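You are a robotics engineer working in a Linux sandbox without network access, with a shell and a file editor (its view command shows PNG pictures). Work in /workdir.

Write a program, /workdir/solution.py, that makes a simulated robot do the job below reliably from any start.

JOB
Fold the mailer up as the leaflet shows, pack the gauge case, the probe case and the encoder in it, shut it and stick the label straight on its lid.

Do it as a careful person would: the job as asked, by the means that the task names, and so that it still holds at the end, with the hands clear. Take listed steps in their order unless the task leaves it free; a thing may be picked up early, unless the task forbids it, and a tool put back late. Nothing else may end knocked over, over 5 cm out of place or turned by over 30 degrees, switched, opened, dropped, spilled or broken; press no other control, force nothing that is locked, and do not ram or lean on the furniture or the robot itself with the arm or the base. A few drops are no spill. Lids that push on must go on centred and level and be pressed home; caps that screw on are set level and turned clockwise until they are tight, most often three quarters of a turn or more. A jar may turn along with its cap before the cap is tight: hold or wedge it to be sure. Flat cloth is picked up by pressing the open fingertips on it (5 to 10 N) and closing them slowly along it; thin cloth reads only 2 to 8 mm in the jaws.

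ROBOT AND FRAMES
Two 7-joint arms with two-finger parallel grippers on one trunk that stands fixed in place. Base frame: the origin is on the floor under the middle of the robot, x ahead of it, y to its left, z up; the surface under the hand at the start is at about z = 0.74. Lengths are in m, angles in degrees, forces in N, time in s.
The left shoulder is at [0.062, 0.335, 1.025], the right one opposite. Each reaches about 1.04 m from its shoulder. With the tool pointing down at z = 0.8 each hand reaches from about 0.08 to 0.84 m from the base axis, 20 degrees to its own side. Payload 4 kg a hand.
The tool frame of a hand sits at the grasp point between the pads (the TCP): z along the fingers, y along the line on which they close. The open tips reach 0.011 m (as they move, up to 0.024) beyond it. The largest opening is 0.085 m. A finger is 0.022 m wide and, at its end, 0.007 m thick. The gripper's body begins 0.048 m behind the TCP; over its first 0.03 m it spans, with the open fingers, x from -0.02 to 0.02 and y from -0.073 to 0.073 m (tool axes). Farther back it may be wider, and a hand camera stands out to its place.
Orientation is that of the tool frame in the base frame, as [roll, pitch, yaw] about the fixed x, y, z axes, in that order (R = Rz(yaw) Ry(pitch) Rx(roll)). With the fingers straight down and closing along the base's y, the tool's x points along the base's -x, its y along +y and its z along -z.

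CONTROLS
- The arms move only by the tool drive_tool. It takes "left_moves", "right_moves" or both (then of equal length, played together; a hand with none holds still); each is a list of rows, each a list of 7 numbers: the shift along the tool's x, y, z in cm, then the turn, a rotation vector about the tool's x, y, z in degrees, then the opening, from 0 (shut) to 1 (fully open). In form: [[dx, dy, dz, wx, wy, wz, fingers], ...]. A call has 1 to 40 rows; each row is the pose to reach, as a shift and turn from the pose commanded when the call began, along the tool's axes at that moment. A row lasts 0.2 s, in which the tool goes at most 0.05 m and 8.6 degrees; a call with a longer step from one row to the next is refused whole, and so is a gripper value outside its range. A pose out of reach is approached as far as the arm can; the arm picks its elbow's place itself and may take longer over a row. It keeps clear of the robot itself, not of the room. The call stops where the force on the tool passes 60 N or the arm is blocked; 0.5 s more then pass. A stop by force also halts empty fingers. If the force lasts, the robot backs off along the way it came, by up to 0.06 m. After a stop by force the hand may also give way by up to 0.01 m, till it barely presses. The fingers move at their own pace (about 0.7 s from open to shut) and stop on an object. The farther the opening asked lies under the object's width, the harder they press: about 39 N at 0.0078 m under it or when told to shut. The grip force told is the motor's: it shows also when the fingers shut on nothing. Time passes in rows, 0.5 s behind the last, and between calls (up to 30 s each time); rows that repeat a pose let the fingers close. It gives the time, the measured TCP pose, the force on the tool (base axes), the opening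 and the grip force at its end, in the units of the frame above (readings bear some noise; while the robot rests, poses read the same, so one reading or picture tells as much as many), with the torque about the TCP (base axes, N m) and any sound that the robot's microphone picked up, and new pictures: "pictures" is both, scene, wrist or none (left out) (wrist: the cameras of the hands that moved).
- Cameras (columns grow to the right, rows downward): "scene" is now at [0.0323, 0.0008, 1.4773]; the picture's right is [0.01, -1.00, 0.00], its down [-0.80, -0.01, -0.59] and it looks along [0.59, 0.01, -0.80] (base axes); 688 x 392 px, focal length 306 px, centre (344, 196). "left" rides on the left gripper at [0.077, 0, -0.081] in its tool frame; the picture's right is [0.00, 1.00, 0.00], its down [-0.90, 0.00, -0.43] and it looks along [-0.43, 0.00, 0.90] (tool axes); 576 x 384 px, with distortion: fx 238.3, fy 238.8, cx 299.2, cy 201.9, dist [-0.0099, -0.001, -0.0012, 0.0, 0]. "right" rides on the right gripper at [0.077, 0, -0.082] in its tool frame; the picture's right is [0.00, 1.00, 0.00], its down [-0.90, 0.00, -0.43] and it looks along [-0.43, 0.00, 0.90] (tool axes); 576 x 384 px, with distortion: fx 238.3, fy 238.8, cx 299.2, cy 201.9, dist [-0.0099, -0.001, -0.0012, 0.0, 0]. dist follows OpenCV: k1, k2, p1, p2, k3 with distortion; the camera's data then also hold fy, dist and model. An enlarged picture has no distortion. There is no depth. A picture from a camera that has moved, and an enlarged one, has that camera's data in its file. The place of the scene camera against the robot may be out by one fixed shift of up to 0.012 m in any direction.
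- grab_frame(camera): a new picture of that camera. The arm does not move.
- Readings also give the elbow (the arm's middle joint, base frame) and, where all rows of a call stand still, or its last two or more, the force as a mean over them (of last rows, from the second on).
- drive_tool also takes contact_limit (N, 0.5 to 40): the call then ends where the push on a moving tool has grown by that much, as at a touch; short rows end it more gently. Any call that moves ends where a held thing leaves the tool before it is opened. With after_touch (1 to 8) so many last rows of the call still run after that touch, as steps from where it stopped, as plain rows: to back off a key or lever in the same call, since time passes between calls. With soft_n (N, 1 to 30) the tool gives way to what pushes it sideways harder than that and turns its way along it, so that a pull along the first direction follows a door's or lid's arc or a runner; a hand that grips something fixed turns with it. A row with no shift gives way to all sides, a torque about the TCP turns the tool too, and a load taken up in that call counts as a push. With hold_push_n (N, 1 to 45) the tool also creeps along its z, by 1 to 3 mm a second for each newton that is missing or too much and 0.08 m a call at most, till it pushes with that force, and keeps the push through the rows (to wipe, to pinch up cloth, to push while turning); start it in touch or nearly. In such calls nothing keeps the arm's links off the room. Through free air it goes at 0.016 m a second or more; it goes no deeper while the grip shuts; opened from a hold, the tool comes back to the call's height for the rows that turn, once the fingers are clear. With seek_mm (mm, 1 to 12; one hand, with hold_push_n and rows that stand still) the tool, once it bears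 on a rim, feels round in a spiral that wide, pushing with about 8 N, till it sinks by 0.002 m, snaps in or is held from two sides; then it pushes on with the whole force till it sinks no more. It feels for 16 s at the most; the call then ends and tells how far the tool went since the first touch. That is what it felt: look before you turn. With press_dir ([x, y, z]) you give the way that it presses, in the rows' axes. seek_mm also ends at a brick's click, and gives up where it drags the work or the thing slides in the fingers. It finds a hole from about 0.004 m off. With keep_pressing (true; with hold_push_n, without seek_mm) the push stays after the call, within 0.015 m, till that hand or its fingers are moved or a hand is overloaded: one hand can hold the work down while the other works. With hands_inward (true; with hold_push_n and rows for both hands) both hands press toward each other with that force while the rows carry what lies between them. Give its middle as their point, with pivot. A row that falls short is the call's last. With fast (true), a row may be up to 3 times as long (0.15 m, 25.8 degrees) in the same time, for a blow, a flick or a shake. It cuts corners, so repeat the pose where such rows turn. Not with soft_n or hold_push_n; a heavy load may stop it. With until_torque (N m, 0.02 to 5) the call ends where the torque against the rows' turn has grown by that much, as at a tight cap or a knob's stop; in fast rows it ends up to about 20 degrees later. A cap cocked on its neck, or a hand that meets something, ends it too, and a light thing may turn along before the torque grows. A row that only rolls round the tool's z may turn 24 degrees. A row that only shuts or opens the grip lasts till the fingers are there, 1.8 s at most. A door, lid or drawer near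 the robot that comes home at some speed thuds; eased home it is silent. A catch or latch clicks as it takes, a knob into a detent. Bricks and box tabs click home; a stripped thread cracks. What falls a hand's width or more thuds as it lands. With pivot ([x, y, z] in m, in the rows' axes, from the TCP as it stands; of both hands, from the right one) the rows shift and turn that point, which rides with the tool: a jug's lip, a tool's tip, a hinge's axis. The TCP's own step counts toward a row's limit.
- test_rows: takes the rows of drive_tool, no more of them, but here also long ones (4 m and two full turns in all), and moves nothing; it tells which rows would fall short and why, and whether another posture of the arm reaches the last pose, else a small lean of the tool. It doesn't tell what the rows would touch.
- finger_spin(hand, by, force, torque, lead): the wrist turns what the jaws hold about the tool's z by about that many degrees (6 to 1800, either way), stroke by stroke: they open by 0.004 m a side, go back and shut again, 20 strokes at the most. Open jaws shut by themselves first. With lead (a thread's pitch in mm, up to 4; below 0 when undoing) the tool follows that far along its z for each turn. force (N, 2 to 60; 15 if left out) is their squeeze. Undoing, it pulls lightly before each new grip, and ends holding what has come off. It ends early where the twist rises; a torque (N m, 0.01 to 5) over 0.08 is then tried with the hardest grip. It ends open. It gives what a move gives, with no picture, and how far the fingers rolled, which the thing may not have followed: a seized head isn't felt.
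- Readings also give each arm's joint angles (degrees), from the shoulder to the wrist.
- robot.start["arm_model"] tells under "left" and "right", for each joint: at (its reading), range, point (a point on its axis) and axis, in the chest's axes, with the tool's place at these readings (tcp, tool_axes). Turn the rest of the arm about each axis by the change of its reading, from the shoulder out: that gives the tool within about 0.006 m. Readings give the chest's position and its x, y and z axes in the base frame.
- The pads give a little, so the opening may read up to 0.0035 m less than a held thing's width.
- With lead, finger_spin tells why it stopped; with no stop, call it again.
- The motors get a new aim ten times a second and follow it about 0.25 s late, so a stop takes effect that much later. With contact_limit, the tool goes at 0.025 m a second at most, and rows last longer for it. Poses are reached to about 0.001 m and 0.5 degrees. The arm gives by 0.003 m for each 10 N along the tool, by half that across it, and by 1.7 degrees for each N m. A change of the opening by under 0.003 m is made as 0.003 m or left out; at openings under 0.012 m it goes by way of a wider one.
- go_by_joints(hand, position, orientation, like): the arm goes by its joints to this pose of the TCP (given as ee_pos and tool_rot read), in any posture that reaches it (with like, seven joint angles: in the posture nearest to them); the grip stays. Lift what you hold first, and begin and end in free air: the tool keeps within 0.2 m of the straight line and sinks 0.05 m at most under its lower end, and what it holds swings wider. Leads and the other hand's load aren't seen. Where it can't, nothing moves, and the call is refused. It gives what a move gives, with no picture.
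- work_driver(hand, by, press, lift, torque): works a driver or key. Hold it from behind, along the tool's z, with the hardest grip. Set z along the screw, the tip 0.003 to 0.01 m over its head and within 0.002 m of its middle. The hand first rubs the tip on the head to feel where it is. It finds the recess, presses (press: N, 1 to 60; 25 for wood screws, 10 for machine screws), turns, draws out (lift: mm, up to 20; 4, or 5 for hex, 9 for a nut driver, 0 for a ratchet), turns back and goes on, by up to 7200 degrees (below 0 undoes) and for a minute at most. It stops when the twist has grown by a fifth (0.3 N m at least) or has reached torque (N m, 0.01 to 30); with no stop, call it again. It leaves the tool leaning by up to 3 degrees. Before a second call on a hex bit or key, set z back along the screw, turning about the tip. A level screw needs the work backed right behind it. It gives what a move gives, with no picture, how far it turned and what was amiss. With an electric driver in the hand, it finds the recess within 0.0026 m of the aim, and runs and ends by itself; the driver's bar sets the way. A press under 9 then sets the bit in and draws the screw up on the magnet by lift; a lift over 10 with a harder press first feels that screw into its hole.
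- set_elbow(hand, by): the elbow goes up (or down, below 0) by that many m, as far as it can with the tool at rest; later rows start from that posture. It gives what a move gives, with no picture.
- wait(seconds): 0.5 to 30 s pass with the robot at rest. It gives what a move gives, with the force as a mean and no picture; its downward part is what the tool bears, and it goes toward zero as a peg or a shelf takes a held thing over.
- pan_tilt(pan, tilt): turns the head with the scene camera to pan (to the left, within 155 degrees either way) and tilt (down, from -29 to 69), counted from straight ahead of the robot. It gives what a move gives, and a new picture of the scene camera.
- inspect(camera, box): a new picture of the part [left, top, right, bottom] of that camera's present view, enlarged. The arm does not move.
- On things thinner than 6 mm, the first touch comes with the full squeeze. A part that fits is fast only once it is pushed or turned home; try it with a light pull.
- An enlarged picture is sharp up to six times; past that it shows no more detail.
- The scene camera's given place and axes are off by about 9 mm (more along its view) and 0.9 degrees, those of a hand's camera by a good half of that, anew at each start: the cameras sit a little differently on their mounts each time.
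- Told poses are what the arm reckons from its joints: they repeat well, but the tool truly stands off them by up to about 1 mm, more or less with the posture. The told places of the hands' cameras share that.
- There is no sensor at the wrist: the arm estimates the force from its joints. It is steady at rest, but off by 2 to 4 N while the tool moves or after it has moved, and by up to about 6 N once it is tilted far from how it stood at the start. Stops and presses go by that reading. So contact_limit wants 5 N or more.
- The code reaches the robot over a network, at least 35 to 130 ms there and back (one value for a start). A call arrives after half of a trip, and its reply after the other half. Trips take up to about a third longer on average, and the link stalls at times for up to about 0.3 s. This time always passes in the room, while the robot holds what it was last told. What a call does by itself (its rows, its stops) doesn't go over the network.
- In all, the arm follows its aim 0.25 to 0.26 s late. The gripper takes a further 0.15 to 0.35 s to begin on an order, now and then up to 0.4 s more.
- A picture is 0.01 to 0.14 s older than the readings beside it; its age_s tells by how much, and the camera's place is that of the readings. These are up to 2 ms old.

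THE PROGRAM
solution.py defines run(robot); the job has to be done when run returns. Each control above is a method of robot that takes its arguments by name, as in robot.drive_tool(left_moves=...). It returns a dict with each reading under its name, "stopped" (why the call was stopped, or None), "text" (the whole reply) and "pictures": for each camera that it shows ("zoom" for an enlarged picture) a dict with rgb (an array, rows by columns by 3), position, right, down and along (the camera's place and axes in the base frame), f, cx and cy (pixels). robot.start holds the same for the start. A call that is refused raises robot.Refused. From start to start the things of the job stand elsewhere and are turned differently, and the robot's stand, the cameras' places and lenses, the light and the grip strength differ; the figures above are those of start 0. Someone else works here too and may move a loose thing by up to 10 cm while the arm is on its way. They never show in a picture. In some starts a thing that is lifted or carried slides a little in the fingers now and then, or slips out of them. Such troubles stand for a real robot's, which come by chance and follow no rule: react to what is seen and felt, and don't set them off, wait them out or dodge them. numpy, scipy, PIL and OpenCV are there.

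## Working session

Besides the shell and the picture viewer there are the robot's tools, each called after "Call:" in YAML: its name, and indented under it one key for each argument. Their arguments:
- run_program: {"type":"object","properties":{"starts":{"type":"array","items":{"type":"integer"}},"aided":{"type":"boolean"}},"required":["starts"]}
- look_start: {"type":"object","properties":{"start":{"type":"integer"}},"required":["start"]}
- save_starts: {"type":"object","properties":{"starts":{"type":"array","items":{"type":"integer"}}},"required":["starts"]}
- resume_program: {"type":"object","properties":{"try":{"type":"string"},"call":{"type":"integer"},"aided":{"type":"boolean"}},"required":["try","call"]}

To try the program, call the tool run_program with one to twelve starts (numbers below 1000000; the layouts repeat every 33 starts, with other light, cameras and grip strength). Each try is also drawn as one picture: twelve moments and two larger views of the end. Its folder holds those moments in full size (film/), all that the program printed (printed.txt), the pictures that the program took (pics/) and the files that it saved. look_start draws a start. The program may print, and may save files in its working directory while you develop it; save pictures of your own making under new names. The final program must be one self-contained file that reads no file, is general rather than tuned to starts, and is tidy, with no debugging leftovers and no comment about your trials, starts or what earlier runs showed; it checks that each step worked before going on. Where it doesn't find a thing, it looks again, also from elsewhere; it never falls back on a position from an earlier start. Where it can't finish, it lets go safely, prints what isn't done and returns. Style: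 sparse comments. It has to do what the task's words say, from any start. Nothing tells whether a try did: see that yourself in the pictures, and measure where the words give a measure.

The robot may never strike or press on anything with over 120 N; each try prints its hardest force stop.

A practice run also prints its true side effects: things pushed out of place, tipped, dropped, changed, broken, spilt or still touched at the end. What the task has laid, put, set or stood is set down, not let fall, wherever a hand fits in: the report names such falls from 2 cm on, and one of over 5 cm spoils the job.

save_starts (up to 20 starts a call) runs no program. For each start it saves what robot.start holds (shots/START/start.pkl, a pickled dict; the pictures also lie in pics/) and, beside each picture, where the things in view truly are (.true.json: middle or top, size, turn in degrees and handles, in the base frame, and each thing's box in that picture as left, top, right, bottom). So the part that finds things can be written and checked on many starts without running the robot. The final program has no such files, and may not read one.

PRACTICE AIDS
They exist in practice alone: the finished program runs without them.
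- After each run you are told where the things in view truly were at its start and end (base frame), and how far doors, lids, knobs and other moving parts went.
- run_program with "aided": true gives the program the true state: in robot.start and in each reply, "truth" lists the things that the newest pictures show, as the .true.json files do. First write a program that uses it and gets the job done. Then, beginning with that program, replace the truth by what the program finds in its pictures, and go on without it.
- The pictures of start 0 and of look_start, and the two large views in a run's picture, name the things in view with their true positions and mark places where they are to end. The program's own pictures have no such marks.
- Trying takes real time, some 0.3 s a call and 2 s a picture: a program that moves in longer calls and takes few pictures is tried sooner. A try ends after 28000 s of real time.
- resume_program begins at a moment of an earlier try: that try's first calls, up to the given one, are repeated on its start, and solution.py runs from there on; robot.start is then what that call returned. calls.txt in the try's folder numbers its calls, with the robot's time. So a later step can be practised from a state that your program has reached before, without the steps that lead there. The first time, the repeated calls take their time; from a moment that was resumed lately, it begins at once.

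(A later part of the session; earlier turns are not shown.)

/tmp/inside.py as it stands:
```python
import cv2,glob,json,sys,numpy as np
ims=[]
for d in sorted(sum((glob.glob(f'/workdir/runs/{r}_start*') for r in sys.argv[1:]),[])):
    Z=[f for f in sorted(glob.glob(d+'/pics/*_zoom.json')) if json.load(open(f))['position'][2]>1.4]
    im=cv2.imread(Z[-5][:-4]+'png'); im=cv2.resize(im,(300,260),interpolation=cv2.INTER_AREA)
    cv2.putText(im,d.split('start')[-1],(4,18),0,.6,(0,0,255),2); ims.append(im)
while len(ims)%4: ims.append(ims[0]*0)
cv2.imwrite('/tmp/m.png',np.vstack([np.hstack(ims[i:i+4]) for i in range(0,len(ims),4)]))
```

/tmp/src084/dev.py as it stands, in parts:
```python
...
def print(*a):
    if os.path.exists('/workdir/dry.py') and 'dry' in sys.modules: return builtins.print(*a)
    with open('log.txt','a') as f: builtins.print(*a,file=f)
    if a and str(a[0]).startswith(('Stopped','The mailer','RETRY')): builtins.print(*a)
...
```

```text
truly, at the end (base frame, m): label middle [0.474, 0.019, 0.816], turned -93.0 degrees; mailer left wall top middle [0.485, 0.145, 0.817], turned to 88.9 degrees (shut 90.0, open 0.0); mailer left inner wall middle [0.485, 0.141, 0.78], turned to 90.6 degrees (shut 90.0, open 0.0); mailer right wall top middle [0.474, -0.065, 0.817], turned to 88.5 degrees (shut 90.0, open 0.0); mailer lid middle [0.48, 0.04, 0.814], turned to 91.0 degrees (shut 90.0, open 0.0); mailer right outer wall middle [0.474, -0.069, 0.779], turned to 89.6 degrees (shut 90.0, open 0.0); mailer right inner wall middle [0.474, -0.062, 0.78], turned to 91.0 degrees (shut 90.0, open 0.0)
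truly, parts that move: mailer right outer wall turns from 90 (shut) to 0 (open) degrees: -0 at the start, -0 to 90.3 on the way, 89.6 at the end; mailer right front ear turns from 90 (shut) to 0 (open) degrees: -0 at the start, -77.7 to 169.9 on the way, 89.6 at the end; mailer right wall top turns from 90 (shut) to 0 (open) degrees: 0 at the start, 0 to 91.6 on the way, 88.5 at the end; mailer left inner wall turns from 90 (shut) to 0 (open) degrees: 0 at the start, 0 to 123.5 on the way, 90.6 at the end; mailer left wall top turns from 90 (shut) to 0 (open) degrees: 0 at the start, 0 to 91.7 on the way, 88.9 at the end; mailer left front ear turns from 90 (shut) to 0 (open) degrees: -0 at the start, -77.7 to 169.4 on the way, 89.6 at the end; mailer front wall turns from 90 (shut) to 0 (open) degrees: 0 at the start, -0.3 to 161.5 on the way, 89.3 at the end; mailer left outer wall turns from 90 (shut) to 0 (open) degrees: -0 at the start, -0 to 90.4 on the way, 89.6 at the end
The mailer is folded, packed, shut and labelled.

start 253: the program ran to its end; ended at 999 s after 430 calls; force stops 0; side effects: none; picture: runs/086_start253/film.png
truly, at the start (base frame, m): mailer middle [0.512, 0.007, 0.741], turned -94.0 degrees; gauge case middle [0.431, 0.397, 0.748], turned 85.0 degrees; mailer inside top [0.516, 0.007, 0.743], turned -94.0 degrees; probe case middle [0.587, 0.396, 0.748], turned -7.0 degrees; encoder middle [0.748, 0.4, 0.748], turned 25.0 degrees; label middle [0.689, -0.429, 0.815], turned -73.0 degrees; mailer right outer wall middle [0.501, -0.138, 0.741], turned to 0.0 degrees (shut 90.0, open 0.0); mailer right back ear middle [0.604, -0.136, 0.741], turned to 0.0 degrees (shut 90.0, open 0.0); mailer right wall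 top middle [0.497, -0.179, 0.741], turned to 0.0 degrees (shut 90.0, open 0.0); mailer back wall middle [0.616, -0.001, 0.741], turned to -0.0 degrees (shut 90.0, open 0.0); mailer right front ear middle [0.399, -0.12, 0.741], turned to -0.0 degrees (shut 90.0, open 0.0); mailer right inner wall middle [0.494, -0.219, 0.741], turned to 0.0 degrees (shut 90.0, open 0.0); mailer front wall middle [0.409, 0.015, 0.741], turned to 0.0 degrees (shut 90.0, open 0.0); mailer right lid wing middle [0.709, -0.134, 0.741], turned to 0.0 degrees (shut 90.0, open 0.0); mailer lid middle [0.718, -0.009, 0.741], turned to 0.0 degrees (shut 90.0, open 0.0); mailer left back ear middle [0.625, 0.134, 0.741], turned to 0.0 degrees (shut 90.0, open 0.0)
truly, at the end (base frame, m): label middle [0.417, 0.015, 0.816], turned -91.0 degrees; mailer left wall top middle [0.424, 0.141, 0.817], turned to 89.9 degrees (shut 90.0, open 0.0); mailer left inner wall middle [0.423, 0.137, 0.78], turned to 89.6 degrees (shut 90.0, open 0.0); mailer right wall top middle [0.419, -0.07, 0.817], turned to 88.4 degrees (shut 90.0, open 0.0); mailer right outer wall middle [0.419, -0.073, 0.779], turned to 89.6 degrees (shut 90.0, open 0.0); mailer lid middle [0.422, 0.035, 0.814], turned to 91.1 degrees (shut 90.0, open 0.0); mailer right inner wall middle [0.419, -0.066, 0.78], turned to 91.1 degrees (shut 90.0, open 0.0); label feeder middle [0.721, -0.419, 0.777], turned -73.0 degrees
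truly, parts that move: mailer right outer wall turns from 90 (shut) to 0 (open) degrees: 0 at the start, 0 to 90.3 on the way, 89.6 at the end; mailer right back ear turns from 90 (shut) to 0 (open) degrees: 0 at the start, -78.8 to 164.8 on the way, 89.6 at the end; mailer right wall top turns from 90 (shut) to 0 (open) degrees: 0 at the start, 0 to 91.2 on the way, 88.4 at the end; mailer back wall turns from 90 (shut) to 0 (open) degrees: -0 at the start, -0 to 162 on the way, 91 at the end; mailer right front ear turns from 90 (shut) to 0 (open) degrees: -0 at the start, -78.2 to 170.4 on the way, 89.6 at the end; mailer right inner wall turns from 90 (shut) to 0 (open) degrees: 0 at the start, -0.1 to 122.6 on the way, 91.1 at the end; mailer front wall turns from 90 (shut) to 0 (open) degrees: 0 at the start, 0 to 161.6 on the way, 89.4 at the end; mailer right lid wing turns from 90 (shut) to 0 (open) degrees: 0 at the start, 0 to 172 on the way, 92.1 at the end
The mailer is folded, packed, shut and labelled.
```

```bash
cd /workdir; python3 /tmp/inside.py 085 086; grep -i -E "stop|force" runs/086_start248/calls.txt | head; ls runs/086_start248 runs/086_start248/film; cat runs/086_start248/printed.txt
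```

```text
runs/086_start248:
calls.txt
film
film.png
pics
printed.txt
solution.py

runs/086_start248/film:
00_0s.png
01_35s.png
02_76s.png
03_142s.png
04_202s.png
05_282s.png
06_359s.png
07_508s.png
08_702s.png
09_877s.png
10_1026s.png
11_1140s.png
The mailer is folded, packed, shut and labelled.
```

View /tmp/m.png

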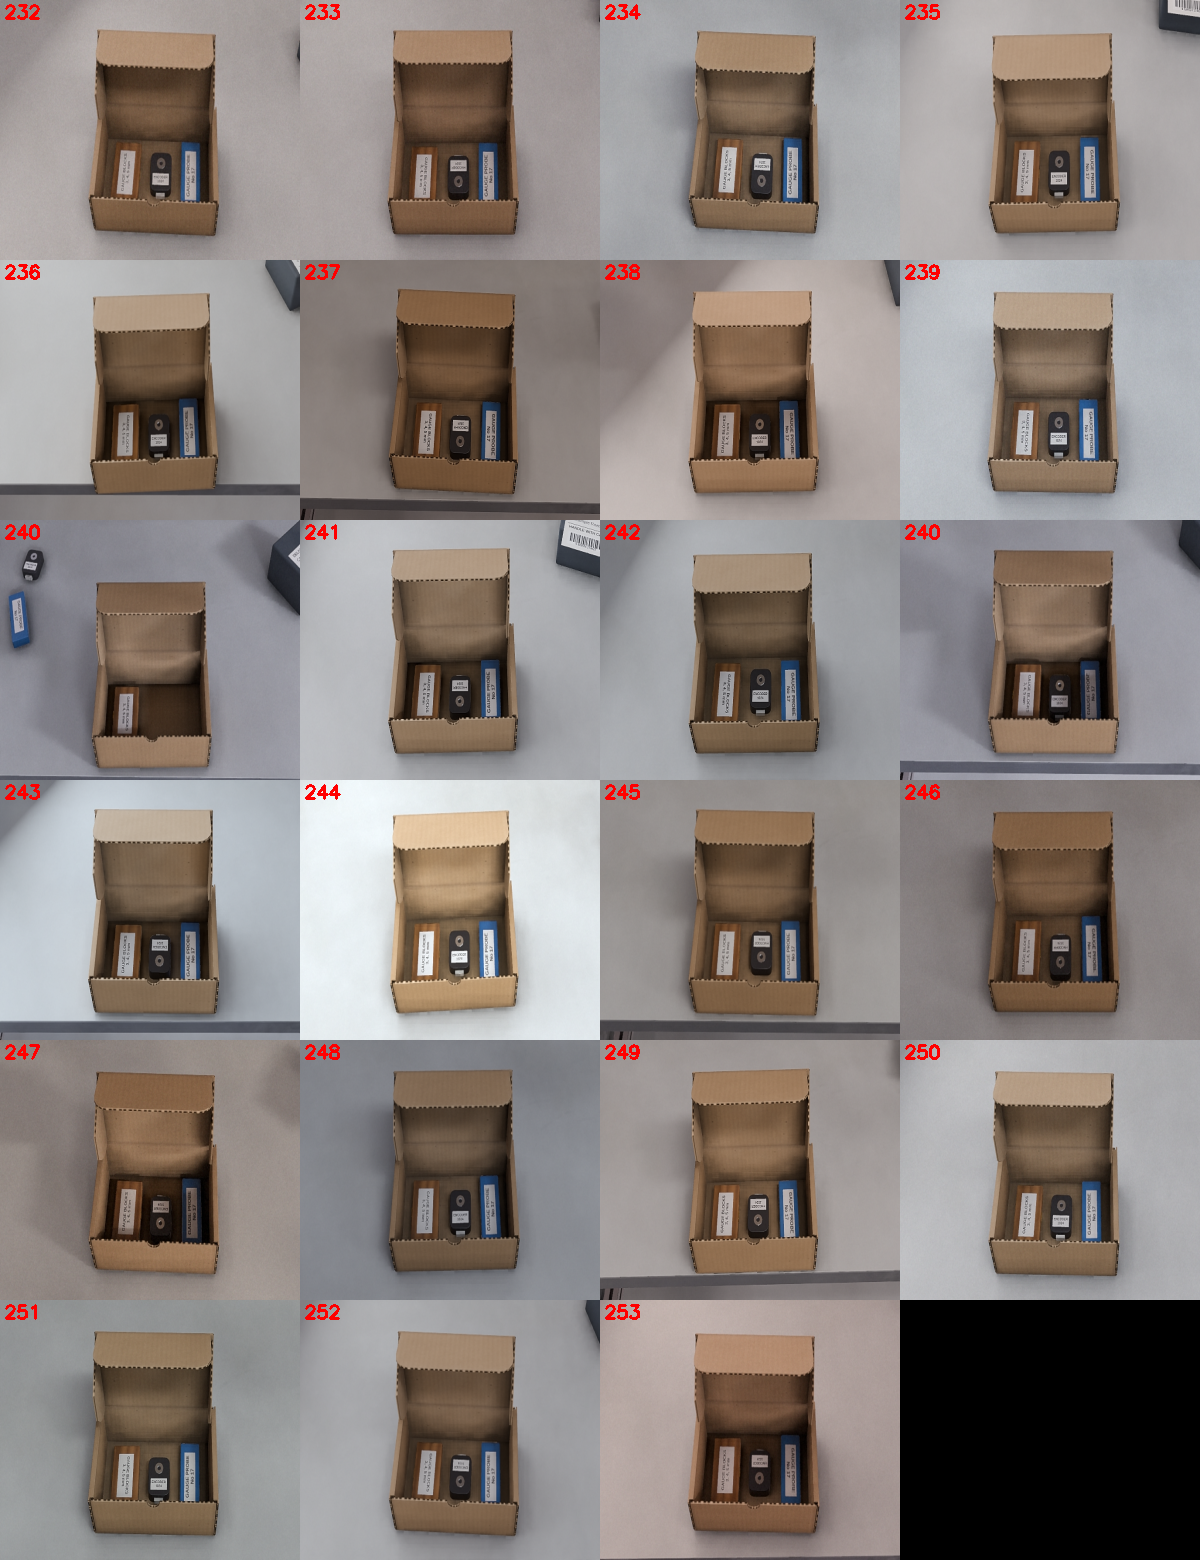

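View /workdir/runs/086_start248/film.png

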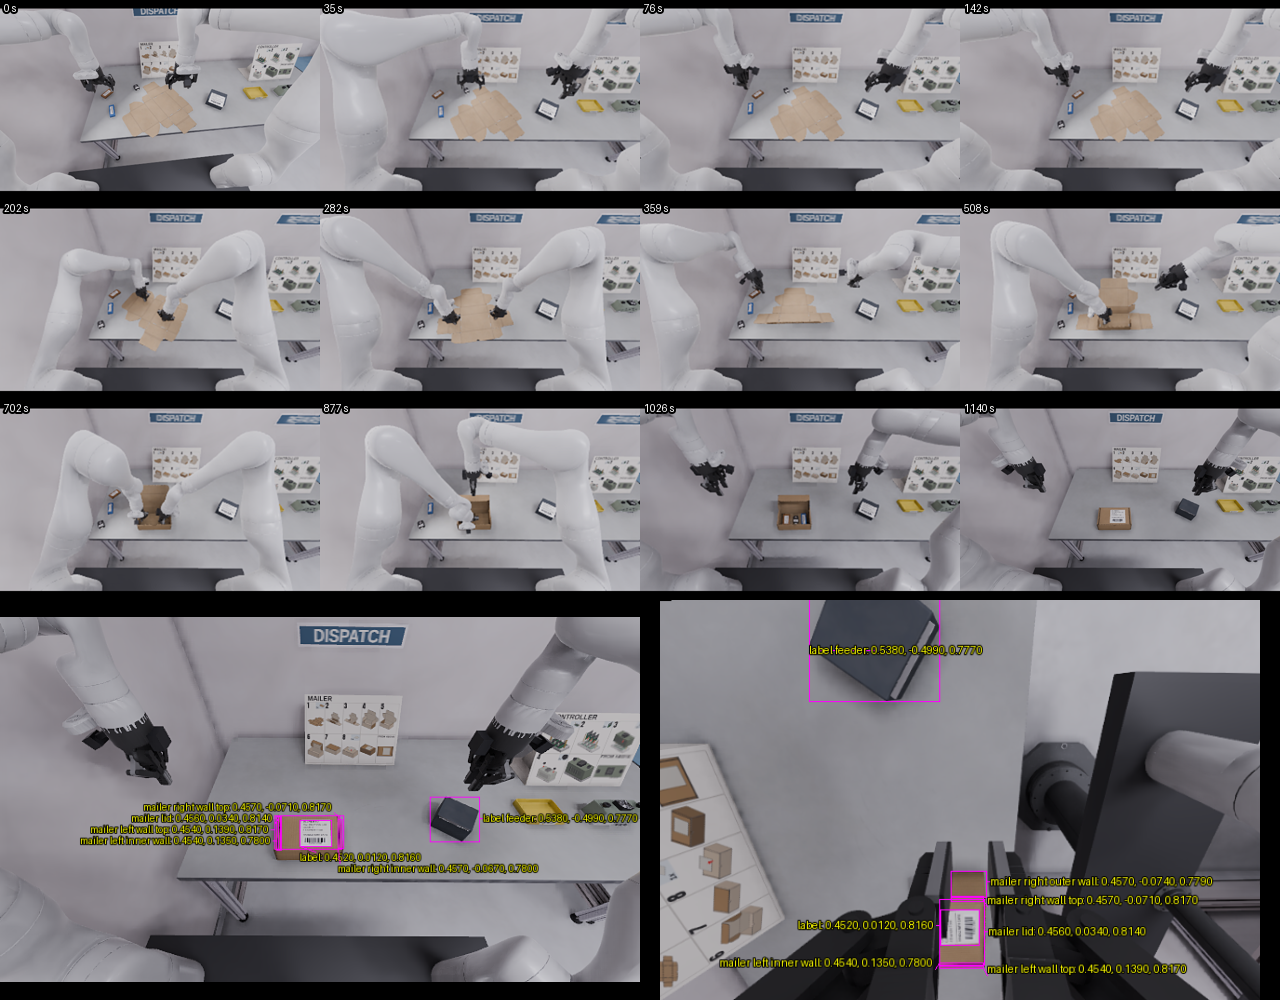

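```bash
cd /workdir; python3 - <<'E'
import glob
for d in ['082_start214','082_start215','086_start248','086_start249','086_start250','086_start247','086_start253']:
    L=[l.split() for l in open(f'runs/{d}/calls.txt') if l[0].isdigit()]
    seg=[];n=0;t0=0
    for l in L:
        if l[3]=='inspect':
            if n: seg.append(f'{n}@{l[0]}')
            n=0
        elif l[3]=='drive_tool': n+=1
    print(d,*seg[7:])
E
cat src/d_fold.py
```

```text
082_start214 1@30 9@44 7@53 8@64 7@73 12@88 11@101 6@110 5@116 11@129 5@136 10@148 4@153 7@162 5@169 4@174 6@181 4@186 4@191 6@199 6@207 19@228 7@237 6@245 22@269 5@275 6@283 7@292 6@300 6@308 6@316 4@322 4@327 7@337 4@344 6@352 4@361 6@368 4@377 6@385 5@393 2@397 1@401 7@410 2@414 2@418 30@449 1@452
082_start215 1@30 8@43 7@52 7@61 12@76 11@89 12@104 13@120 11@134 4@140 5@146 11@159 5@166 11@179 4@184 7@193 5@200 4@205 6@212 4@217 5@224 6@232 6@240 23@265 7@274 6@282 21@305 6@313 6@321 7@330 6@338 6@346 5@352 4@358 4@363 8@375 5@384 6@392 4@401 6@409 5@420 6@428 5@436 2@440 1@444 6@451 2@455 23@479 1@482
086_start248 1@31 6@41 8@52 7@62 8@73 12@88 11@101 12@116 12@131 11@144 5@151 5@157 11@170 5@177 10@189 4@194 7@203 5@210 4@215 6@222 4@227 5@234 6@242 6@250 19@271 7@280 6@288 23@313 6@321 6@329 7@338 6@346 6@354 5@360 4@366 4@371 4@379 6@386 4@395 6@403 5@414 7@423 5@431 2@435 1@439 5@445 3@450 2@454 31@486 1@489
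086_start249 1@28 8@41 7@50 11@63 11@76 5@83 5@89 11@102 5@109 11@122 4@127 7@136 5@143 5@150 7@159 4@164 5@171 6@179 6@187 26@215 7@224 5@230 22@254 6@262 6@270 7@279 6@287 6@295 5@301 4@307 4@312 4@320 6@327 9@341 5@350 6@357 5@368 6@375 5@383 2@387 1@391 5@397 3@402 24@428 1@431
086_start250 1@29 8@42 11@55 11@68 5@75 5@81 11@94 5@101 10@113 5@119 7@128 5@135 4@140 6@147 4@152 5@159 6@167 6@175 22@199 7@208 6@216 21@239 6@247 6@255 7@264 6@272 6@280 5@286 4@292 4@297 4@305 7@313 6@321 5@330 6@337 5@348 6@355 5@366 6@373 5@381 2@385 1@389 6@397 3@402 31@435 1@438
086_start247 1@30 8@43 7@53 7@62 11@75 11@88 6@97 5@103 11@116 5@123 10@135 4@140 7@149 5@156 4@161 6@168 4@173 4@178 6@186 6@194 22@218 7@227 6@235 22@259 5@265 6@273 7@282 6@290 6@298 5@304 4@310 4@315 7@325 4@332 6@340 5@351 6@359 4@368 6@376 5@384 2@388 1@392 5@398 3@403 32@436 1@439
086_start253 1@30 8@43 6@51 12@66 11@79 5@86 6@93 11@106 5@113 10@125 4@130 7@139 5@146 4@151 6@158 4@163 5@170 6@178 6@186 23@211 8@221 6@229 21@252 5@258 6@266 7@275 6@283 6@291 5@297 4@303 4@308 4@316 6@323 4@332 6@340 5@351 6@358 5@366 2@370 1@374 6@382 4@390 33@425 1@428


class Folder:
    """The strokes that fold the mailer. One hand holds its bottom down while the other works."""

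    # Holds: the hand, its place on the mailer, its axes and the height from which it comes.
    ON_BACK_WALL = 'left', (25, 100), lean(-22, 15, -X), 0.93
    IN_FRONT = 'right', (35, -34), lean(15, -18, -Y), 0.93
    AT_BACK = 'right', (45, 30), lean(20, -5, -Y), 0.87
    FROM_LEFT = 'left', (-35, -2), lean(-15, -4, -X), 0.90
    FROM_RIGHT = 'right', (35, -2), lean(15, -4, X), 0.90
    UNDER_TUCK = 'left', (-25, 0), lean(-5, -20, -Y), 0.96

    def __init__(self, rig, eyes):
        self.rig, self.eyes, self.held = rig, eyes, None

    @property
    def box(self):
        return self.eyes.box

    def hold(self, hold, folds=()):
        if hold is self.held:
            return
        rig, (hand, spot, axes, height) = self.rig, hold
        touch = 3 + np.abs(axes[2, :2]) @ [11, 4]
        for _ in range(3):
            self.release()
            box = self.box
            path = [box.tip((*spot, touch) - back * axes[:, 2], axes) for back in (100, 4, 0)]
            rig.approach(hand, path, height)
            rig.go(hand, *path[1:])
            rig.press(hand, 28)
            rig.bearing[hand], self.held = 28, hold
            self.eyes.folds.update(folds)
            self.eyes.track()
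            if self.box.near(box, 18, 6) and rig.force(hand)[2] > 18:
                return
            print('RETRY hold')  # dev
        raise Failed('the mailer could not be held down')

    def release(self, back=0.15):
        if self.held:
            rig, hand, self.held = self.rig, self.held[0], None
            rig.ease(hand, 0.005)
            rig.go(hand, shifted(rig.aimed[hand], -back * rig.aimed[hand][1][:, 2]))

    def step(self, name, folds, stroke, *arguments, or_else=()):
        """Do a stroke, and again if it didn't feel right or the creases don't stand at these angles after it."""
        STEP[0] = name  # dev
        for _ in range(3):
            felt = stroke(*arguments) is not False
            if self.eyes.track(*[folds, *or_else] if felt else []):
                return
            print('RETRY', name, felt)  # dev
        raise Failed(f'the {name} would not fold')

    def stroke(self, hand, *path, **options):
        """Follow a path; where it meets more resistance than a fold offers, go back along it and return False."""
        rig, keys = self.rig, [self.rig.aimed[hand], *path]
        if not rig.go(hand, *path, step=0.01, contact_limit=32, **options):
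            return True
        reached = np.argmin([np.linalg.norm(key[0] - rig.aimed[hand][0]) for key in keys])
        rig.go(hand, *keys[reached::-1], step=0.015)
        return False

    def holds_card(self, hand, layers=1):
        TRACE(self.rig, hand, f'gap {self.rig.gap(hand):.1f}') if not 1.5 < self.rig.gap(hand) < 5 * layers else 0  # dev
        return bool(1.5 < self.rig.gap(hand) < 5 * layers)

    def press_over(self, newtons, deepest):
        """Press a wall down with the left fingertips, harder if it isn't yet so low that it will spring back upright."""
        for more in (0, 10):
            self.rig.press('left', newtons + more, deepest)
            position, axes = self.rig.measured('left')
            print('  wall tip', round(self.box.local(position)[2] + TIP * axes[2, 2], 1), np.round(self.rig.force('left')))  # dev
            if self.box.local(position)[2] + TIP * axes[2, 2] < 27:
                break

    def pry_front_wall(self):
        rig, axes = self.rig, lean(0, 0, -Y)
        self.hold(self.ON_BACK_WALL)
        box = self.box
        rig.approach('right', [box.tip((25, -165, 60), axes), box.tip((25, -60, 60), axes)])
        rig.go('right', box.tip((25, -160, 8), axes), box.tip((25, -160, -3), axes), step=0.02)
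        arc = [wall(-1, a).at(68, 25) - (0, 11, 4.5 + 0.4 * max(0, a - 40)) for a in (0, 5, 10, 20, 30, 40, 50, 60)]
        arc += [wall(-1, a).behind(55, 25, axes) for a in (80, 90)]
        rig.go('right', box.tip(arc[0], axes), step=0.006)
        rig.go('right', *(box.tip(p, axes) for p in arc[1:]), step=0.008)
        rig.go('right', box.tip((25, -150, 50), axes), box.tip((25, -150, 95), axes))

    def crack_back_crease(self):
        """With the back wall held down, swing the bottom up by the front wall."""
        self.hold(self.ON_BACK_WALL)
        rig, box = self.rig, self.box

        def pinch(swing, slope, gap=0.0, out=50, aside=0):
            hinge = np.array([25, 66.4 - 132.8 * cos(swing), 1.5 + 132.8 * sin(swing)])
            along, across = np.array([0, -cos(slope), sin(slope)]), np.array([0, sin(slope), cos(slope)])
            return box.tip(hinge + out * along + aside * across, aim(-along, -X), gap)

        take = [pinch(0, 65, 70, 110, -12), pinch(0, 65, 70, 48, -12), pinch(0, 65, 30, 48, 0), pinch(0, 65)]
        up = [pinch(swing, 65 + swing / 2) for swing in range(10, 81, 10)]
        rig.approach('right', take + up, 0.88)
        rig.go('right', *take[1:], dwell=4, step=0.02)
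        if not self.holds_card('right'):
            rig.go('right', take[1], take[0])
            return False
        rig.go('right', *up, step=0.015)
        rig.go('right', *up[-2:2:-1], step=0.015)
        self.release(0.05)
        rig.go('left', rig.chain['left'].within_reach(shifted(rig.aimed['left'], np.array([0, 0.20, 0.12]))))
        rig.go('right', *up[2::-1], pinch(0, 55), step=0.015)
        rig.go('right', pinch(0, 55, 50), pinch(0, 55, 50), pinch(0, 55, 50, 110))
        rig.go('right', rig.chain['right'].within_reach(shifted(rig.aimed['right'], np.array([0, -0.20, 0.08]))))

    def fold_back_wall(self):
        """Carry the lid up by its wing, slide down its back and press the wall over."""
        rig = self.rig
        self.hold(self.IN_FRONT, {'rocked': 0, 'back': 27})
        box, axes = self.box, turn(Z, 30) @ lean(-50, 0, Y)

        def carry(wall_fold, lid_fold=0, aside=0):
            panel = lid(lid_fold, 1, wall_fold)
            return box.tip(panel.at(104, -160 - aside, -12) + 22 * axes[:, 2], axes)

        def behind(panel, out, side, x, y):
            return box.tip(panel.behind(out, side, lean(x, y, Y)), lean(x, y, Y))

        up = [shifted(carry(14, 0, 45), 0.04 * Z), carry(14, 0, 40), carry(14), *(carry(a) for a in range(20, 101, 10))]
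        down = [behind(wall(1, 102), *key)
                for key in ((160, -125, -42, 8), (130, -90, -32, 12), (95, -60, -22, 15), (60, -35, -12, 16))]
        over = [behind(wall(1, a), 58, -35, -12, 20) for a in (115, 130, 145, 160)]
        out = [behind(lid(-25, 1, 112), 30, -60, -22, 15), behind(lid(-22, 1, 106), 70, -100, -35, 10),
               carry(98, -22), carry(80, -30), carry(80, -30, 45)]
        rig.approach('left', up + down + over + out)
        rig.go('left', *up[1:], step=0.02)
        rig.go('left', *down, *over, step=0.015)
        self.press_over(40, 0.028)
        rig.go('left', *over[::-1], *out, step=0.015)
        self.release(0.09)

    def fold_front_wall(self):
        rig = self.rig
        self.hold(self.AT_BACK)
        box, axes = self.box, lean(0, -15, -Y)

        def under(fold, away=0):
            return box.tip(wall(-1, fold).at(75, -30, -1.5) + axes @ (11 + away, 0, 20), axes)

        def behind(fold):
            tool = lean(np.interp(fold, [75, 120], [0, -20]), np.interp(fold, [75, 120], [-15, 0]), -Y)
            return box.tip(wall(-1, fold).behind(np.interp(fold, [75, 125, 160], [55, 62, 52]), -30, tool), tool)

        up = [shifted(under(30, 20), 0.06 * Z), under(30, 20), *(under(a) for a in range(30, 71, 10))]
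        over = [behind(a) for a in range(85, 161, 15)]
        rig.approach('left', up + over)
        rig.go('left', *up[1:], *over, step=0.015)
        rig.go('left', shifted(over[-1], 0.01 * rig.downward('left')), step=0.005)
        self.press_over(24, 0.012)
        rig.go('left', *over[::-1], box.tip((-30, -105, 60), axes), box.tip((-30, -115, 110), axes), step=0.02)

    def fold_ear(self, end, side):
        """Sweep an ear round until it lies against the inside of its wall."""
        rig, box, hand = self.rig, self.box, HAND[side]

        def behind(fold, flex=0):
            x, y = (15, 0) if end < 0 else (np.interp(fold, [15, 80], [50, 15]), np.interp(fold, [0, 60], [0, -10]))
            tool = lean(side * x, y, -Y)
            return box.tip(ear(end, side, 85 - flex, fold).behind(48, np.interp(fold, [0, 90], [30, 13]), tool), tool)

        if end < 0:
            entry = [shifted(behind(-58), 0.085 * Z), behind(-58), behind(-40)]
        else:
            entry = [box.tip((side * x, 128, z), lean(side * tilt, 0, -Y))
                     for x, z, tilt in ((195, 90, 40), (185, 40, 44), (140, 32, 50))]
        sweep = [behind(fold, np.interp(fold, [90, 170], [0, 4])) for fold in range(-25, 171, 15)]
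        back = [behind(fold) for fold in range(150, 69, -20)]
        rig.approach(hand, entry + sweep + back, 0.87)
        rig.go(hand, *entry[1:], step=0.02)
        rig.go(hand, *sweep, step=0.015, dwell=1)
        rig.go(hand, *back, shifted(back[-1], box.axes @ (0.03 * side, 0, 0.095)))

    def nudge_walls(self, side):
        """A crease stops short of its rest on the side it comes from, so let both walls come from inside."""
        rig, box, hand = self.rig, self.box, HAND[side]
        axes = lean(side * 15, 0, -Y)
        front = [box.tip(point, axes)
                 for point in ((side * 60, -105, 110), (side * 60, -105, 55), wall(-1, 99, side).behind(56, 60, axes))]
        rig.approach(hand, front, 0.87)
        rig.go(hand, *front[1:], *front[1::-1], step=0.02)
        axes = lean(side * 45, -5, -Y)

        def behind(wall_fold, lid_fold, aside=0):
            return box.tip(lid(lid_fold, side, wall_fold).at(152, 97 + aside, -12) + 22 * axes[:, 2], axes)

        back = [behind(60, -32, 90), behind(60, -32), behind(75, -30), behind(90, -25), behind(90, -5), behind(90, 14)]
        rig.approach(hand, back, 0.90)
        rig.go(hand, *back[1:], step=0.02)
        rig.go(hand, behind(90, 0), behind(82, -8), behind(82, -8, 110), step=0.012)

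    def pry_side(self, side):
        """Lift the edge of a side flap off the table by friction, so far that it stays up."""
        rig, box, hand = self.rig, self.box, HAND[side]
        axes = lean(0, 0, side * X)
        entry = [(272, 60), (272, 8), (271, -1)]
        arc = [(190 + 65 * cos(a), 65 * sin(a) - 1 - 0.3 * max(0, a - 35)) for a in (0, 5, 10, 20, 30, 40, 50, 60)]
        path = [box.tip((side * (x + 11), 0, z), axes) for x, z in (*entry, *arc, (205, 52), (265, 45), (275, 90))]
        rig.approach(hand, path, 0.87)
        rig.go(hand, *path[1:3], step=0.02)
        rig.go(hand, path[3], step=0.006)
        rig.go(hand, *path[4:-2], step=0.008)
        rig.go(hand, *path[-2:])

    def roll_side(self, side):
        """Raise a side flap and roll it over the ears between the jaws."""
        rig, box, hand = self.rig, self.box, HAND[side]

        def leading(x, z, gap=0.0, tilt=42):
            """The pose with the inner fingertip at this X and Z."""
            middle = side * (x + gap / 2 * cos(tilt)), 0, z - gap / 2 * sin(tilt)
            return box.tip(middle, lean(side * tilt, 0, -Y), gap)

        def astride(tilt, depth, slack=0.0):
            """The pose with the fingertips on both legs of the fold, this far below its ridge."""
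            middle = side * (105 - depth * sin(tilt)), 0, 78 - depth * cos(tilt)
            return box.tip(middle, lean(side * tilt, 0, -Y), 9.5 + slack + 2 * depth * sin(tilt) / cos(tilt))

        up = [leading(*key) for key in (
            (275, 90, 0, 18), (275, 12, 0, 18), (240, 13, 0, 31), (215, 22, 0, 38), (203, 32, 0, 41), (192, 51), (178, 68),
            (160, 81, 20), (140, 90, 40), (122, 94, 40), (106, 94.5, 40), (92, 88, 40), (84, 78, 38))]
        over = [astride(*key) for key in (
            (36, 22), (29, 28), (22, 37), (15, 49), (10, 61), (6, 61), (3, 59), (0, 57, 4.5), (0, 66, 4.5))]
        rig.approach(hand, up + over, 0.87)
        rig.go(hand, up[1])
        if not (self.stroke(hand, *up[2:]) and self.stroke(hand, *over, dwell=1)):
            return False
        self.latch(side)
        rig.go(hand, shifted(rig.aimed[hand], 0.12 * Z))

    def latch(self, side):
        """Pinch the rolled wall together, so that its tabs stand over their slots, and press its ridge with the palm.

        Rocking the hand under that load lets the card creep between the pads. A last press lays the ridge flat.
        """
        rig, hand, clicks = self.rig, HAND[side], self.rig.clicks
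        for tilt in (0, -3, 3):
            astride = self.box.tip((side * 105, 0, 5), lean(side * tilt, 0, -Y), 14)
            rig.go(hand, astride, step=0.005)
            rig.press(hand, 25, 0.012)
            rig.go(hand, astride, step=0.005)
            rig.grip(hand, 6 / 85, 3)
            for newtons in (28, 38, 44, 50):
                rig.press(hand, newtons, 0.012)
                position, axes, opening = rig.aimed[hand]
                rig.go(hand, *((position, axes @ turn(Y, rock), opening) for rock in (5, -5, 5, -5, 0)), swing=4)
                if rig.clicks >= clicks + 2:
                    break
            print('  latch', tilt, rig.clicks - clicks, tipnow(rig, self.box, hand), rig.gap(hand), np.round(rig.force(hand)))  # dev
            rig.ease(hand)
            rig.grip(hand, 14 / 85, 3)
            if rig.clicks > clicks:
                rig.press(hand, 38, 0.024)
                print('  seat', tipnow(rig, self.box, hand), np.round(rig.force(hand)))  # dev
                rig.ease(hand)
                return rig.grip(hand, 0.25, 3)
        raise Failed(f'the {hand} wall did not click into its slots')

    def bend_wing(self, side):
        """Take a wing by its top edge and turn it forward."""
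        rig, box, hand = self.rig, self.box, HAND[side]

        def pinch(fold, gap=0.0, height=82):
            wing = lid(0, side, 89).beside(97, fold)
            slope = wing.side + 0.2 * wing.out
            return box.tip(wing.at(42, 82) + (height - 82) * slope, aim(-slope, wing.out), gap)

        take = [pinch(0, 60, 135), pinch(0, 60), pinch(0)]
        bend = [pinch(fold) for fold in range(15, 106, 15)]
        out = [pinch(80), pinch(58), pinch(58, 40), pinch(58, 40, 135)]
        rig.approach(hand, take + bend + out, 0.98)
        rig.go(hand, *take[1:], dwell=5)
        if not self.holds_card(hand):
            rig.go(hand, take[1], take[0])
            return False
        rig.go(hand, *bend)
        rig.go(hand, *out[:3], dwell=3)
        rig.go(hand, out[3])

    def crease_wing(self, side):
        """Pinch a wing flat on the lid, so that it springs back square."""
        rig, box, hand = self.rig, self.box, HAND[side]
        axes, crease = lean(side * 50, 0, side * X), lid(0, side, 89).beside(97, 0)

        def jaws(out, lead, trail=-10.0, height=62):
            """The pose with the pads this far in front of the lid."""
            return box.tip(crease.at(out, height, (lead + trail) / 2), axes, lead - trail)

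        entry = [jaws(72, 34, height=150), jaws(70, 34, height=70)]
        sweep = [jaws(40, 34), jaws(24, 42), jaws(6, 44), jaws(-10, 40), jaws(-22, 30), jaws(-27, 14, -5), jaws(-27, 2, 2)]
        out = [jaws(-26, 26, -6), jaws(0, 40, -6, 75), jaws(70, 40, -6, 125)]
        rig.approach(hand, entry + sweep + out, 0.96)
        rig.go(hand, entry[1])
        if not self.stroke(hand, *sweep[:-1]):
            return False
        rig.go(hand, sweep[-1], dwell=5)
        pinched = self.holds_card(hand, 2)
        rig.go(hand, *out, step=0.015)
        return pinched

    def bend_tuck(self):
        """Take the tuck flap by its edge and bend it forward."""
        rig, box = self.rig, self.box

        def pinch(slant, aside, lid_fold, fold, gap=0.0, back=0):
            flap = lid(lid_fold, 1, 89).next(129.8, fold)
            slope = unit(flap.out + slant * X)
            return box.tip(flap.at(38, aside) + back * slope, aim(-slope, X), gap)

        keys = [(0, 0, 70, 70), (0, 0, 70), (0, 0), *((-fold / 6, fold) for fold in range(10, 101, 10)),
                (-10, 75), (-3, 55), (-3, 55, 50), (-3, 55, 50, 70)]
        path = rig.chain['right'].easiest([pinch(*hold, *key) for key in keys] for hold in ((0.8, 30), (1.3, 52), (2, 66)))
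        take, bend, out = path[:3], path[3:-4], path[-4:]
        rig.approach('right', path, 1.05)
        rig.go('right', *take[1:], dwell=5)
        if not self.holds_card('right'):
            rig.go('right', take[1], take[0])
            return False
        rig.go('right', *bend, step=0.015)
        rig.go('right', *out[:3], step=0.015, dwell=3)
        rig.go('right', out[3])

    def jaws(self, front, back):
        """The pose with the fingertips at these two points, one before the other."""
        across = unit(back - front)
        return self.box.tip((front + back) / 2, aim(np.cross(across, X), X), np.linalg.norm(back - front))

    def on_tuck(self, lid_fold, fold, out, gap):
        front = lid(lid_fold, 1, 89).next(129.8, fold).at(out, 0, -1.5)
        return self.jaws(front, front + gap * Y)

    def crease_tuck(self):
        rig = self.rig
        curl = [self.on_tuck(*key) for key in ((-2, 50, 48, 75), (8, 63, 48, 75), (12, 80, 48, 72), (10, 100, 47, 58),
                                               (6, 120, 45, 44), (2, 145, 42, 27))]
        entry = shifted(curl[0], 0.025 * Z)
        out = [self.on_tuck(0, 120, 45, 55), self.on_tuck(0, 90, 45, 60), shifted(self.on_tuck(0, 90, 45, 60), 0.04 * Z)]
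        rig.approach('right', [entry, *curl, *out], 1.02)
        if not self.stroke('right', *curl):
            return False
        rig.go('right', *out, step=0.015)

    def shut_lid(self):
        """Curl the tuck flap between the jaws, steer it in behind the front wall and press the lid down."""
        rig = self.rig

        def astride(lid_fold, fold, out):
            top = lid(lid_fold, 1, 89)
            return self.jaws(top.next(129.8, fold).at(out, 0, -1.5), top.at(129.8 - out, 0, -1.5))

        def on_lid(lid_fold, gap, slope, deeper=0):
            back = lid(lid_fold, 1, 89).at(88, 0, deeper - 1.5)
            return self.jaws(back - gap * np.array([0, cos(slope), sin(slope)]), back)

        curl = [shifted(self.on_tuck(0, 80, 46, 70), 0.03 * Z), *(self.on_tuck(*key) for key in (
            (0, 80, 46, 70), (2, 98, 46, 56), (4, 112, 45, 45), (10, 122, 44, 40)))]
        carry = [astride(a, 122, 42) for a in (28, 38, 48, 58, 66)]
        press = [on_lid(*key) for key in ((68, 62, 25), (74, 72, 15), (82, 75, 8), (90, 75, 0), (90, 75, 0, 5), (90, 75, 0, 10))]
        rig.approach('right', curl + carry + press, 1.02)
        if not self.stroke('right', *curl[1:], *carry, *press):
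            return False
        rig.go('right', press[-3], shifted(press[-3], 0.02 * Z), step=0.005)
        rig.go('right', shifted(press[-3], 0.15 * Z))

    def press_lid(self, angle):
        rig, axes = self.rig, lean(-22, 0, -X)
        path = [self.box.tip(lid(fold).behind(100, 0, axes), axes) for fold in np.linspace(angle - 25, 90, 6)]
        rig.approach('left', path, 0.98)
        if self.stroke('left', *path):
            rig.press('left', 15, 0.012)
            rig.go('left', path[0])

    def fold_tray(self):
        self.step('front wall', {'front': 38}, self.pry_front_wall)
        self.step('back wall', {'rocked': 21, 'back': 21}, self.crack_back_crease, or_else=[{'back': 23}])
        self.step('back wall', {'back': 82, 'lid': -29, 'left back ear': -39, 'right back ear': -39}, self.fold_back_wall)
        self.step('front wall', {'front': 85, 'left front ear': -37, 'right front ear': -37}, self.fold_front_wall)
        for side, name in HAND.items():
            self.hold(self.FROM_LEFT if side > 0 else self.AT_BACK)
            self.step(name + ' front ear', {name + ' front ear': 88, 'front': 81}, self.fold_ear, -1, side)
            self.step(name + ' back ear', {name + ' back ear': 88, 'back': 76 - 6 * side}, self.fold_ear, 1, side)
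        self.step('lid', {'front': 87, 'back': 86, 'lid': -1}, self.nudge_walls, 1)
        for side, name in reversed(HAND.items()):
            self.hold(self.FROM_LEFT if side > 0 else self.FROM_RIGHT)
            self.step(name + ' side', {name + ' inner': 27}, self.pry_side, side)
            rolled = {name + ' outer': 90, name + ' ridge': 90, name + ' inner': 90, 'front': 90, 'back': 89}
            self.step(name + ' side', {**rolled, name + ' front ear': 90, name + ' back ear': 90}, self.roll_side, side)

    def fold_lid(self):
        for side, name in HAND.items():
            self.hold(self.UNDER_TUCK if side > 0 else self.FROM_RIGHT)
            self.step(name + ' wing', {name + ' wing': 53}, self.bend_wing, side)
            self.step(name + ' wing', {name + ' wing': 93, 'lid': -3}, self.crease_wing, side)
        self.step('tuck flap', {'tuck': 49}, self.bend_tuck)
        self.step('tuck flap', {'tuck': 73}, self.crease_tuck)
        self.release()

    def shut(self):
        self.step('lid', {'lid': 90, 'tuck': 90, 'back': 90, 'left wing': 90, 'right wing': 90}, self.shut_lid)
        self.rig.stand_clear('right')
        for _ in range(3):
            angle = self.eyes.lid_angle()
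            print('  lid angle', angle, SHARES)  # dev
            if angle == 90:
                return
            self.press_lid(angle)
        raise Failed('the lid does not stay shut')
```

```bash
cd /workdir; sed -n '250,315p' runs/086_start248/calls.txt | awk '{printf "%s:%s:%s ", $1,$2,substr($4,1,2)}'; echo; cat > solution.py <<'E'
def run(robot):
    print(robot.start.get('stopped'), str(robot.start.get('text'))[:600])
E
```

```text
250:562.4:in 251:565.1:dr 252:578.6:go 253:580.6:dr 254:581.9:dr 255:590.5:dr 256:594.1:dr 257:595.0:dr 258:596.0:dr 259:596.8:dr 260:598.0:dr 261:599.7:dr 262:600.9:dr 263:604.0:dr 264:605.0:dr 265:607.2:dr 266:608.5:dr 267:609.5:dr 268:610.7:dr 269:612.4:dr 270:613.8:dr 271:613.9:in 272:615.1:dr 273:616.7:dr 274:619.4:dr 275:633.0:go 276:635.8:dr 277:637.5:dr 278:638.6:dr 279:639.4:dr 280:639.4:in 281:642.8:dr 282:656.5:go 283:658.7:dr 284:660.0:dr 285:661.2:dr 286:664.8:dr 287:666.5:dr 288:666.6:in 289:669.4:dr 290:679.7:go 291:681.6:dr 292:682.8:dr 293:691.9:dr 294:696.7:dr 295:697.8:dr 296:698.6:dr 297:699.6:dr 298:700.5:dr 299:701.3:dr 300:702.0:dr 301:703.2:dr 302:704.7:dr 303:705.9:dr 304:706.7:dr 305:709.8:dr 306:710.8:dr 307:712.5:dr 308:713.9:dr 309:714.7:dr 310:715.8:dr 311:717.5:dr 312:719.1:dr 313:719.1:in 314:723.1:dr 315:731.9:go 
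```

Call:
resume_program:
  try: "086_start248"
  call: 250

```text
start 248: the program ran to its end; ended at 562 s after 0 calls; force stops 1, the hardest at 60 N; side effects: pk mailer is still touched; picture: runs/087_start248/film.png
truly, at the start (base frame, m): mailer middle [0.566, -0.121, 0.741], turned 30.0 degrees; gauge case middle [0.705, 0.353, 0.748], turned -38.0 degrees; mailer inside top [0.564, -0.117, 0.743], turned 30.0 degrees; probe case middle [0.532, 0.289, 0.748], turned -167.0 degrees; encoder middle [0.753, 0.115, 0.748], turned -154.0 degrees; label middle [0.511, -0.48, 0.815], turned -125.0 degrees; mailer tuck flap middle [0.412, 0.143, 0.741], turned to -0.0 degrees (shut 90.0, open 0.0); mailer right lid wing middle [0.57, 0.121, 0.741], turned to 0.0 degrees (shut 90.0, open 0.0); mailer left outer wall middle [0.44, -0.194, 0.741], turned to 0.0 degrees (shut 90.0, open 0.0); mailer left back ear middle [0.397, -0.1, 0.741], turned to 0.0 degrees (shut 90.0, open 0.0); mailer left wall top middle [0.404, -0.215, 0.741], turned to 0.0 degrees (shut 90.0, open 0.0); mailer left inner wall middle [0.369, -0.235, 0.741], turned to 0.0 degrees (shut 90.0, open 0.0); mailer lid middle [0.462, 0.057, 0.741], turned to 0.0 degrees (shut 90.0, open 0.0); mailer left front ear middle [0.501, -0.278, 0.741], turned to -0.0 degrees (shut 90.0, open 0.0); mailer back wall middle [0.513, -0.031, 0.741], turned to -0.0 degrees (shut 90.0, open 0.0); mailer left lid wing middle [0.353, -0.005, 0.741], turned to 0.0 degrees (shut 90.0, open 0.0)
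truly, at the end (base frame, m): mailer middle [0.456, 0.037, 0.741], turned -88.0 degrees; gauge case middle [0.711, 0.381, 0.748], turned -38.0 degrees; mailer inside top [0.46, 0.037, 0.743], turned -88.0 degrees; probe case middle [0.561, 0.376, 0.748], turned -167.0 degrees; encoder middle [0.421, 0.402, 0.748], turned -150.0 degrees; label middle [0.511, -0.48, 0.815], turned -125.0 degrees; mailer left front ear middle [0.416, 0.142, 0.778], turned to 87.4 degrees (shut 90.0, open 0.0); mailer left back ear middle [0.491, 0.145, 0.779], turned to 87.1 degrees (shut 90.0, open 0.0); mailer front wall middle [0.389, 0.035, 0.779], turned to 88.6 degrees (shut 90.0, open 0.0); mailer back wall middle [0.524, 0.039, 0.779], turned to 87.2 degrees (shut 90.0, open 0.0); mailer left outer wall middle [0.452, 0.183, 0.742], turned to 0.0 degrees (shut 90.0, open 0.0); mailer right inner wall middle [0.462, -0.185, 0.759], turned to 27.8 degrees (shut 90.0, open 0.0); mailer lid middle [0.53, 0.039, 0.881], turned to -0.7 degrees (shut 90.0, open 0.0); mailer left wall top middle [0.451, 0.224, 0.742], turned to 0.2 degrees (shut 90.0, open 0.0); mailer right wall top middle [0.461, -0.15, 0.742], turned to 1.0 degrees (shut 90.0, open 0.0); mailer right front ear middle [0.422, -0.07, 0.778], turned to 87.3 degrees (shut 90.0, open 0.0)
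truly, parts that move: mailer tuck flap turns from 90 (shut) to 0 (open) degrees: -0 at the start, -0 to 0.2 on the way, 0.1 at the end; mailer right lid wing turns from 90 (shut) to 0 (open) degrees: 0 at the start, 0 to 0.7 on the way, 0.5 at the end; mailer left outer wall turns from 90 (shut) to 0 (open) degrees: 0 at the start, 0 to 1 on the way, 0 at the end; mailer left back ear turns from 90 (shut) to 0 (open) degrees: 0 at the start, -78.7 to 170.5 on the way, 87.1 at the end; mailer left wall top turns from 90 (shut) to 0 (open) degrees: 0 at the start, 0 to 0.3 on the way, 0.2 at the end; mailer left inner wall turns from 90 (shut) to 0 (open) degrees: 0 at the start, -0.1 to 0 on the way, -0.1 at the end; mailer lid turns from 90 (shut) to 0 (open) degrees: 0 at the start, -64.5 to 13.1 on the way, -0.7 at the end; mailer left front ear turns from 90 (shut) to 0 (open) degrees: -0 at the start, -77.7 to 169.5 on the way, 87.4 at the end
None 3.32 times; it has an f, cx and cy of its own
```

Call:
resume_program:
  try: "086_start248"
  call: 313

```text
start 248: the program ran to its end; ended at 719 s after 0 calls; force stops 0; side effects: pk mailer is still touched; pk mailer front is still touched; picture: runs/088_start248/film.png
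truly, at the start (base frame, m): mailer middle [0.566, -0.121, 0.741], turned 30.0 degrees; gauge case middle [0.705, 0.353, 0.748], turned -38.0 degrees; mailer inside top [0.564, -0.117, 0.743], turned 30.0 degrees; probe case middle [0.532, 0.289, 0.748], turned -167.0 degrees; encoder middle [0.753, 0.115, 0.748], turned -154.0 degrees; label middle [0.511, -0.48, 0.815], turned -125.0 degrees; mailer tuck flap middle [0.412, 0.143, 0.741], turned to -0.0 degrees (shut 90.0, open 0.0); mailer right lid wing middle [0.57, 0.121, 0.741], turned to 0.0 degrees (shut 90.0, open 0.0); mailer left outer wall middle [0.44, -0.194, 0.741], turned to 0.0 degrees (shut 90.0, open 0.0); mailer left back ear middle [0.397, -0.1, 0.741], turned to 0.0 degrees (shut 90.0, open 0.0); mailer left wall top middle [0.404, -0.215, 0.741], turned to 0.0 degrees (shut 90.0, open 0.0); mailer left inner wall middle [0.369, -0.235, 0.741], turned to 0.0 degrees (shut 90.0, open 0.0); mailer lid middle [0.462, 0.057, 0.741], turned to 0.0 degrees (shut 90.0, open 0.0); mailer left front ear middle [0.501, -0.278, 0.741], turned to -0.0 degrees (shut 90.0, open 0.0); mailer back wall middle [0.513, -0.031, 0.741], turned to -0.0 degrees (shut 90.0, open 0.0); mailer left lid wing middle [0.353, -0.005, 0.741], turned to 0.0 degrees (shut 90.0, open 0.0)
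truly, at the end (base frame, m): mailer middle [0.457, 0.034, 0.741], turned -88.0 degrees; gauge case middle [0.711, 0.381, 0.748], turned -38.0 degrees; mailer inside top [0.461, 0.035, 0.743], turned -88.0 degrees; probe case middle [0.561, 0.376, 0.748], turned -167.0 degrees; encoder middle [0.421, 0.402, 0.748], turned -150.0 degrees; label middle [0.511, -0.48, 0.815], turned -125.0 degrees; mailer right inner wall middle [0.459, -0.067, 0.779], turned to 88.1 degrees (shut 90.0, open 0.0); mailer right outer wall middle [0.46, -0.074, 0.779], turned to 89.6 degrees (shut 90.0, open 0.0); mailer left lid wing middle [0.523, 0.162, 0.882], turned to 1.0 degrees (shut 90.0, open 0.0); mailer left wall top middle [0.454, 0.14, 0.817], turned to 90.2 degrees (shut 90.0, open 0.0); mailer right front ear middle [0.422, -0.072, 0.779], turned to 89.6 degrees (shut 90.0, open 0.0); mailer front wall middle [0.389, 0.033, 0.779], turned to 87.6 degrees (shut 90.0, open 0.0); mailer right back ear middle [0.496, -0.07, 0.778], turned to 89.6 degrees (shut 90.0, open 0.0); mailer right wall top middle [0.459, -0.071, 0.816], turned to 91.3 degrees (shut 90.0, open 0.0); mailer back wall middle [0.524, 0.036, 0.779], turned to 89.2 degrees (shut 90.0, open 0.0); mailer left inner wall middle [0.454, 0.136, 0.779], turned to 89.3 degrees (shut 90.0, open 0.0)
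truly, parts that move: mailer tuck flap turns from 90 (shut) to 0 (open) degrees: -0 at the start, -0 to 0.1 on the way, 0.1 at the end; mailer right lid wing turns from 90 (shut) to 0 (open) degrees: 0 at the start, 0 to 0.5 on the way, 0.5 at the end; mailer left outer wall turns from 90 (shut) to 0 (open) degrees: 0 at the start, 0 to 90.4 on the way, 89.6 at the end; mailer left back ear turns from 90 (shut) to 0 (open) degrees: 0 at the start, 0 to 90.1 on the way, 89.6 at the end; mailer left wall top turns from 90 (shut) to 0 (open) degrees: 0 at the start, 0 to 91.3 on the way, 90.2 at the end; mailer left inner wall turns from 90 (shut) to 0 (open) degrees: 0 at the start, -0.1 to 123.7 on the way, 89.3 at the end; mailer lid turns from 90 (shut) to 0 (open) degrees: 0 at the start, -1.4 to 0 on the way, -1.4 at the end; mailer left front ear turns from 90 (shut) to 0 (open) degrees: -0 at the start, -0 to 90.1 on the way, 89.6 at the end
None 3.41 times; it has an f, cx and cy of its own
```

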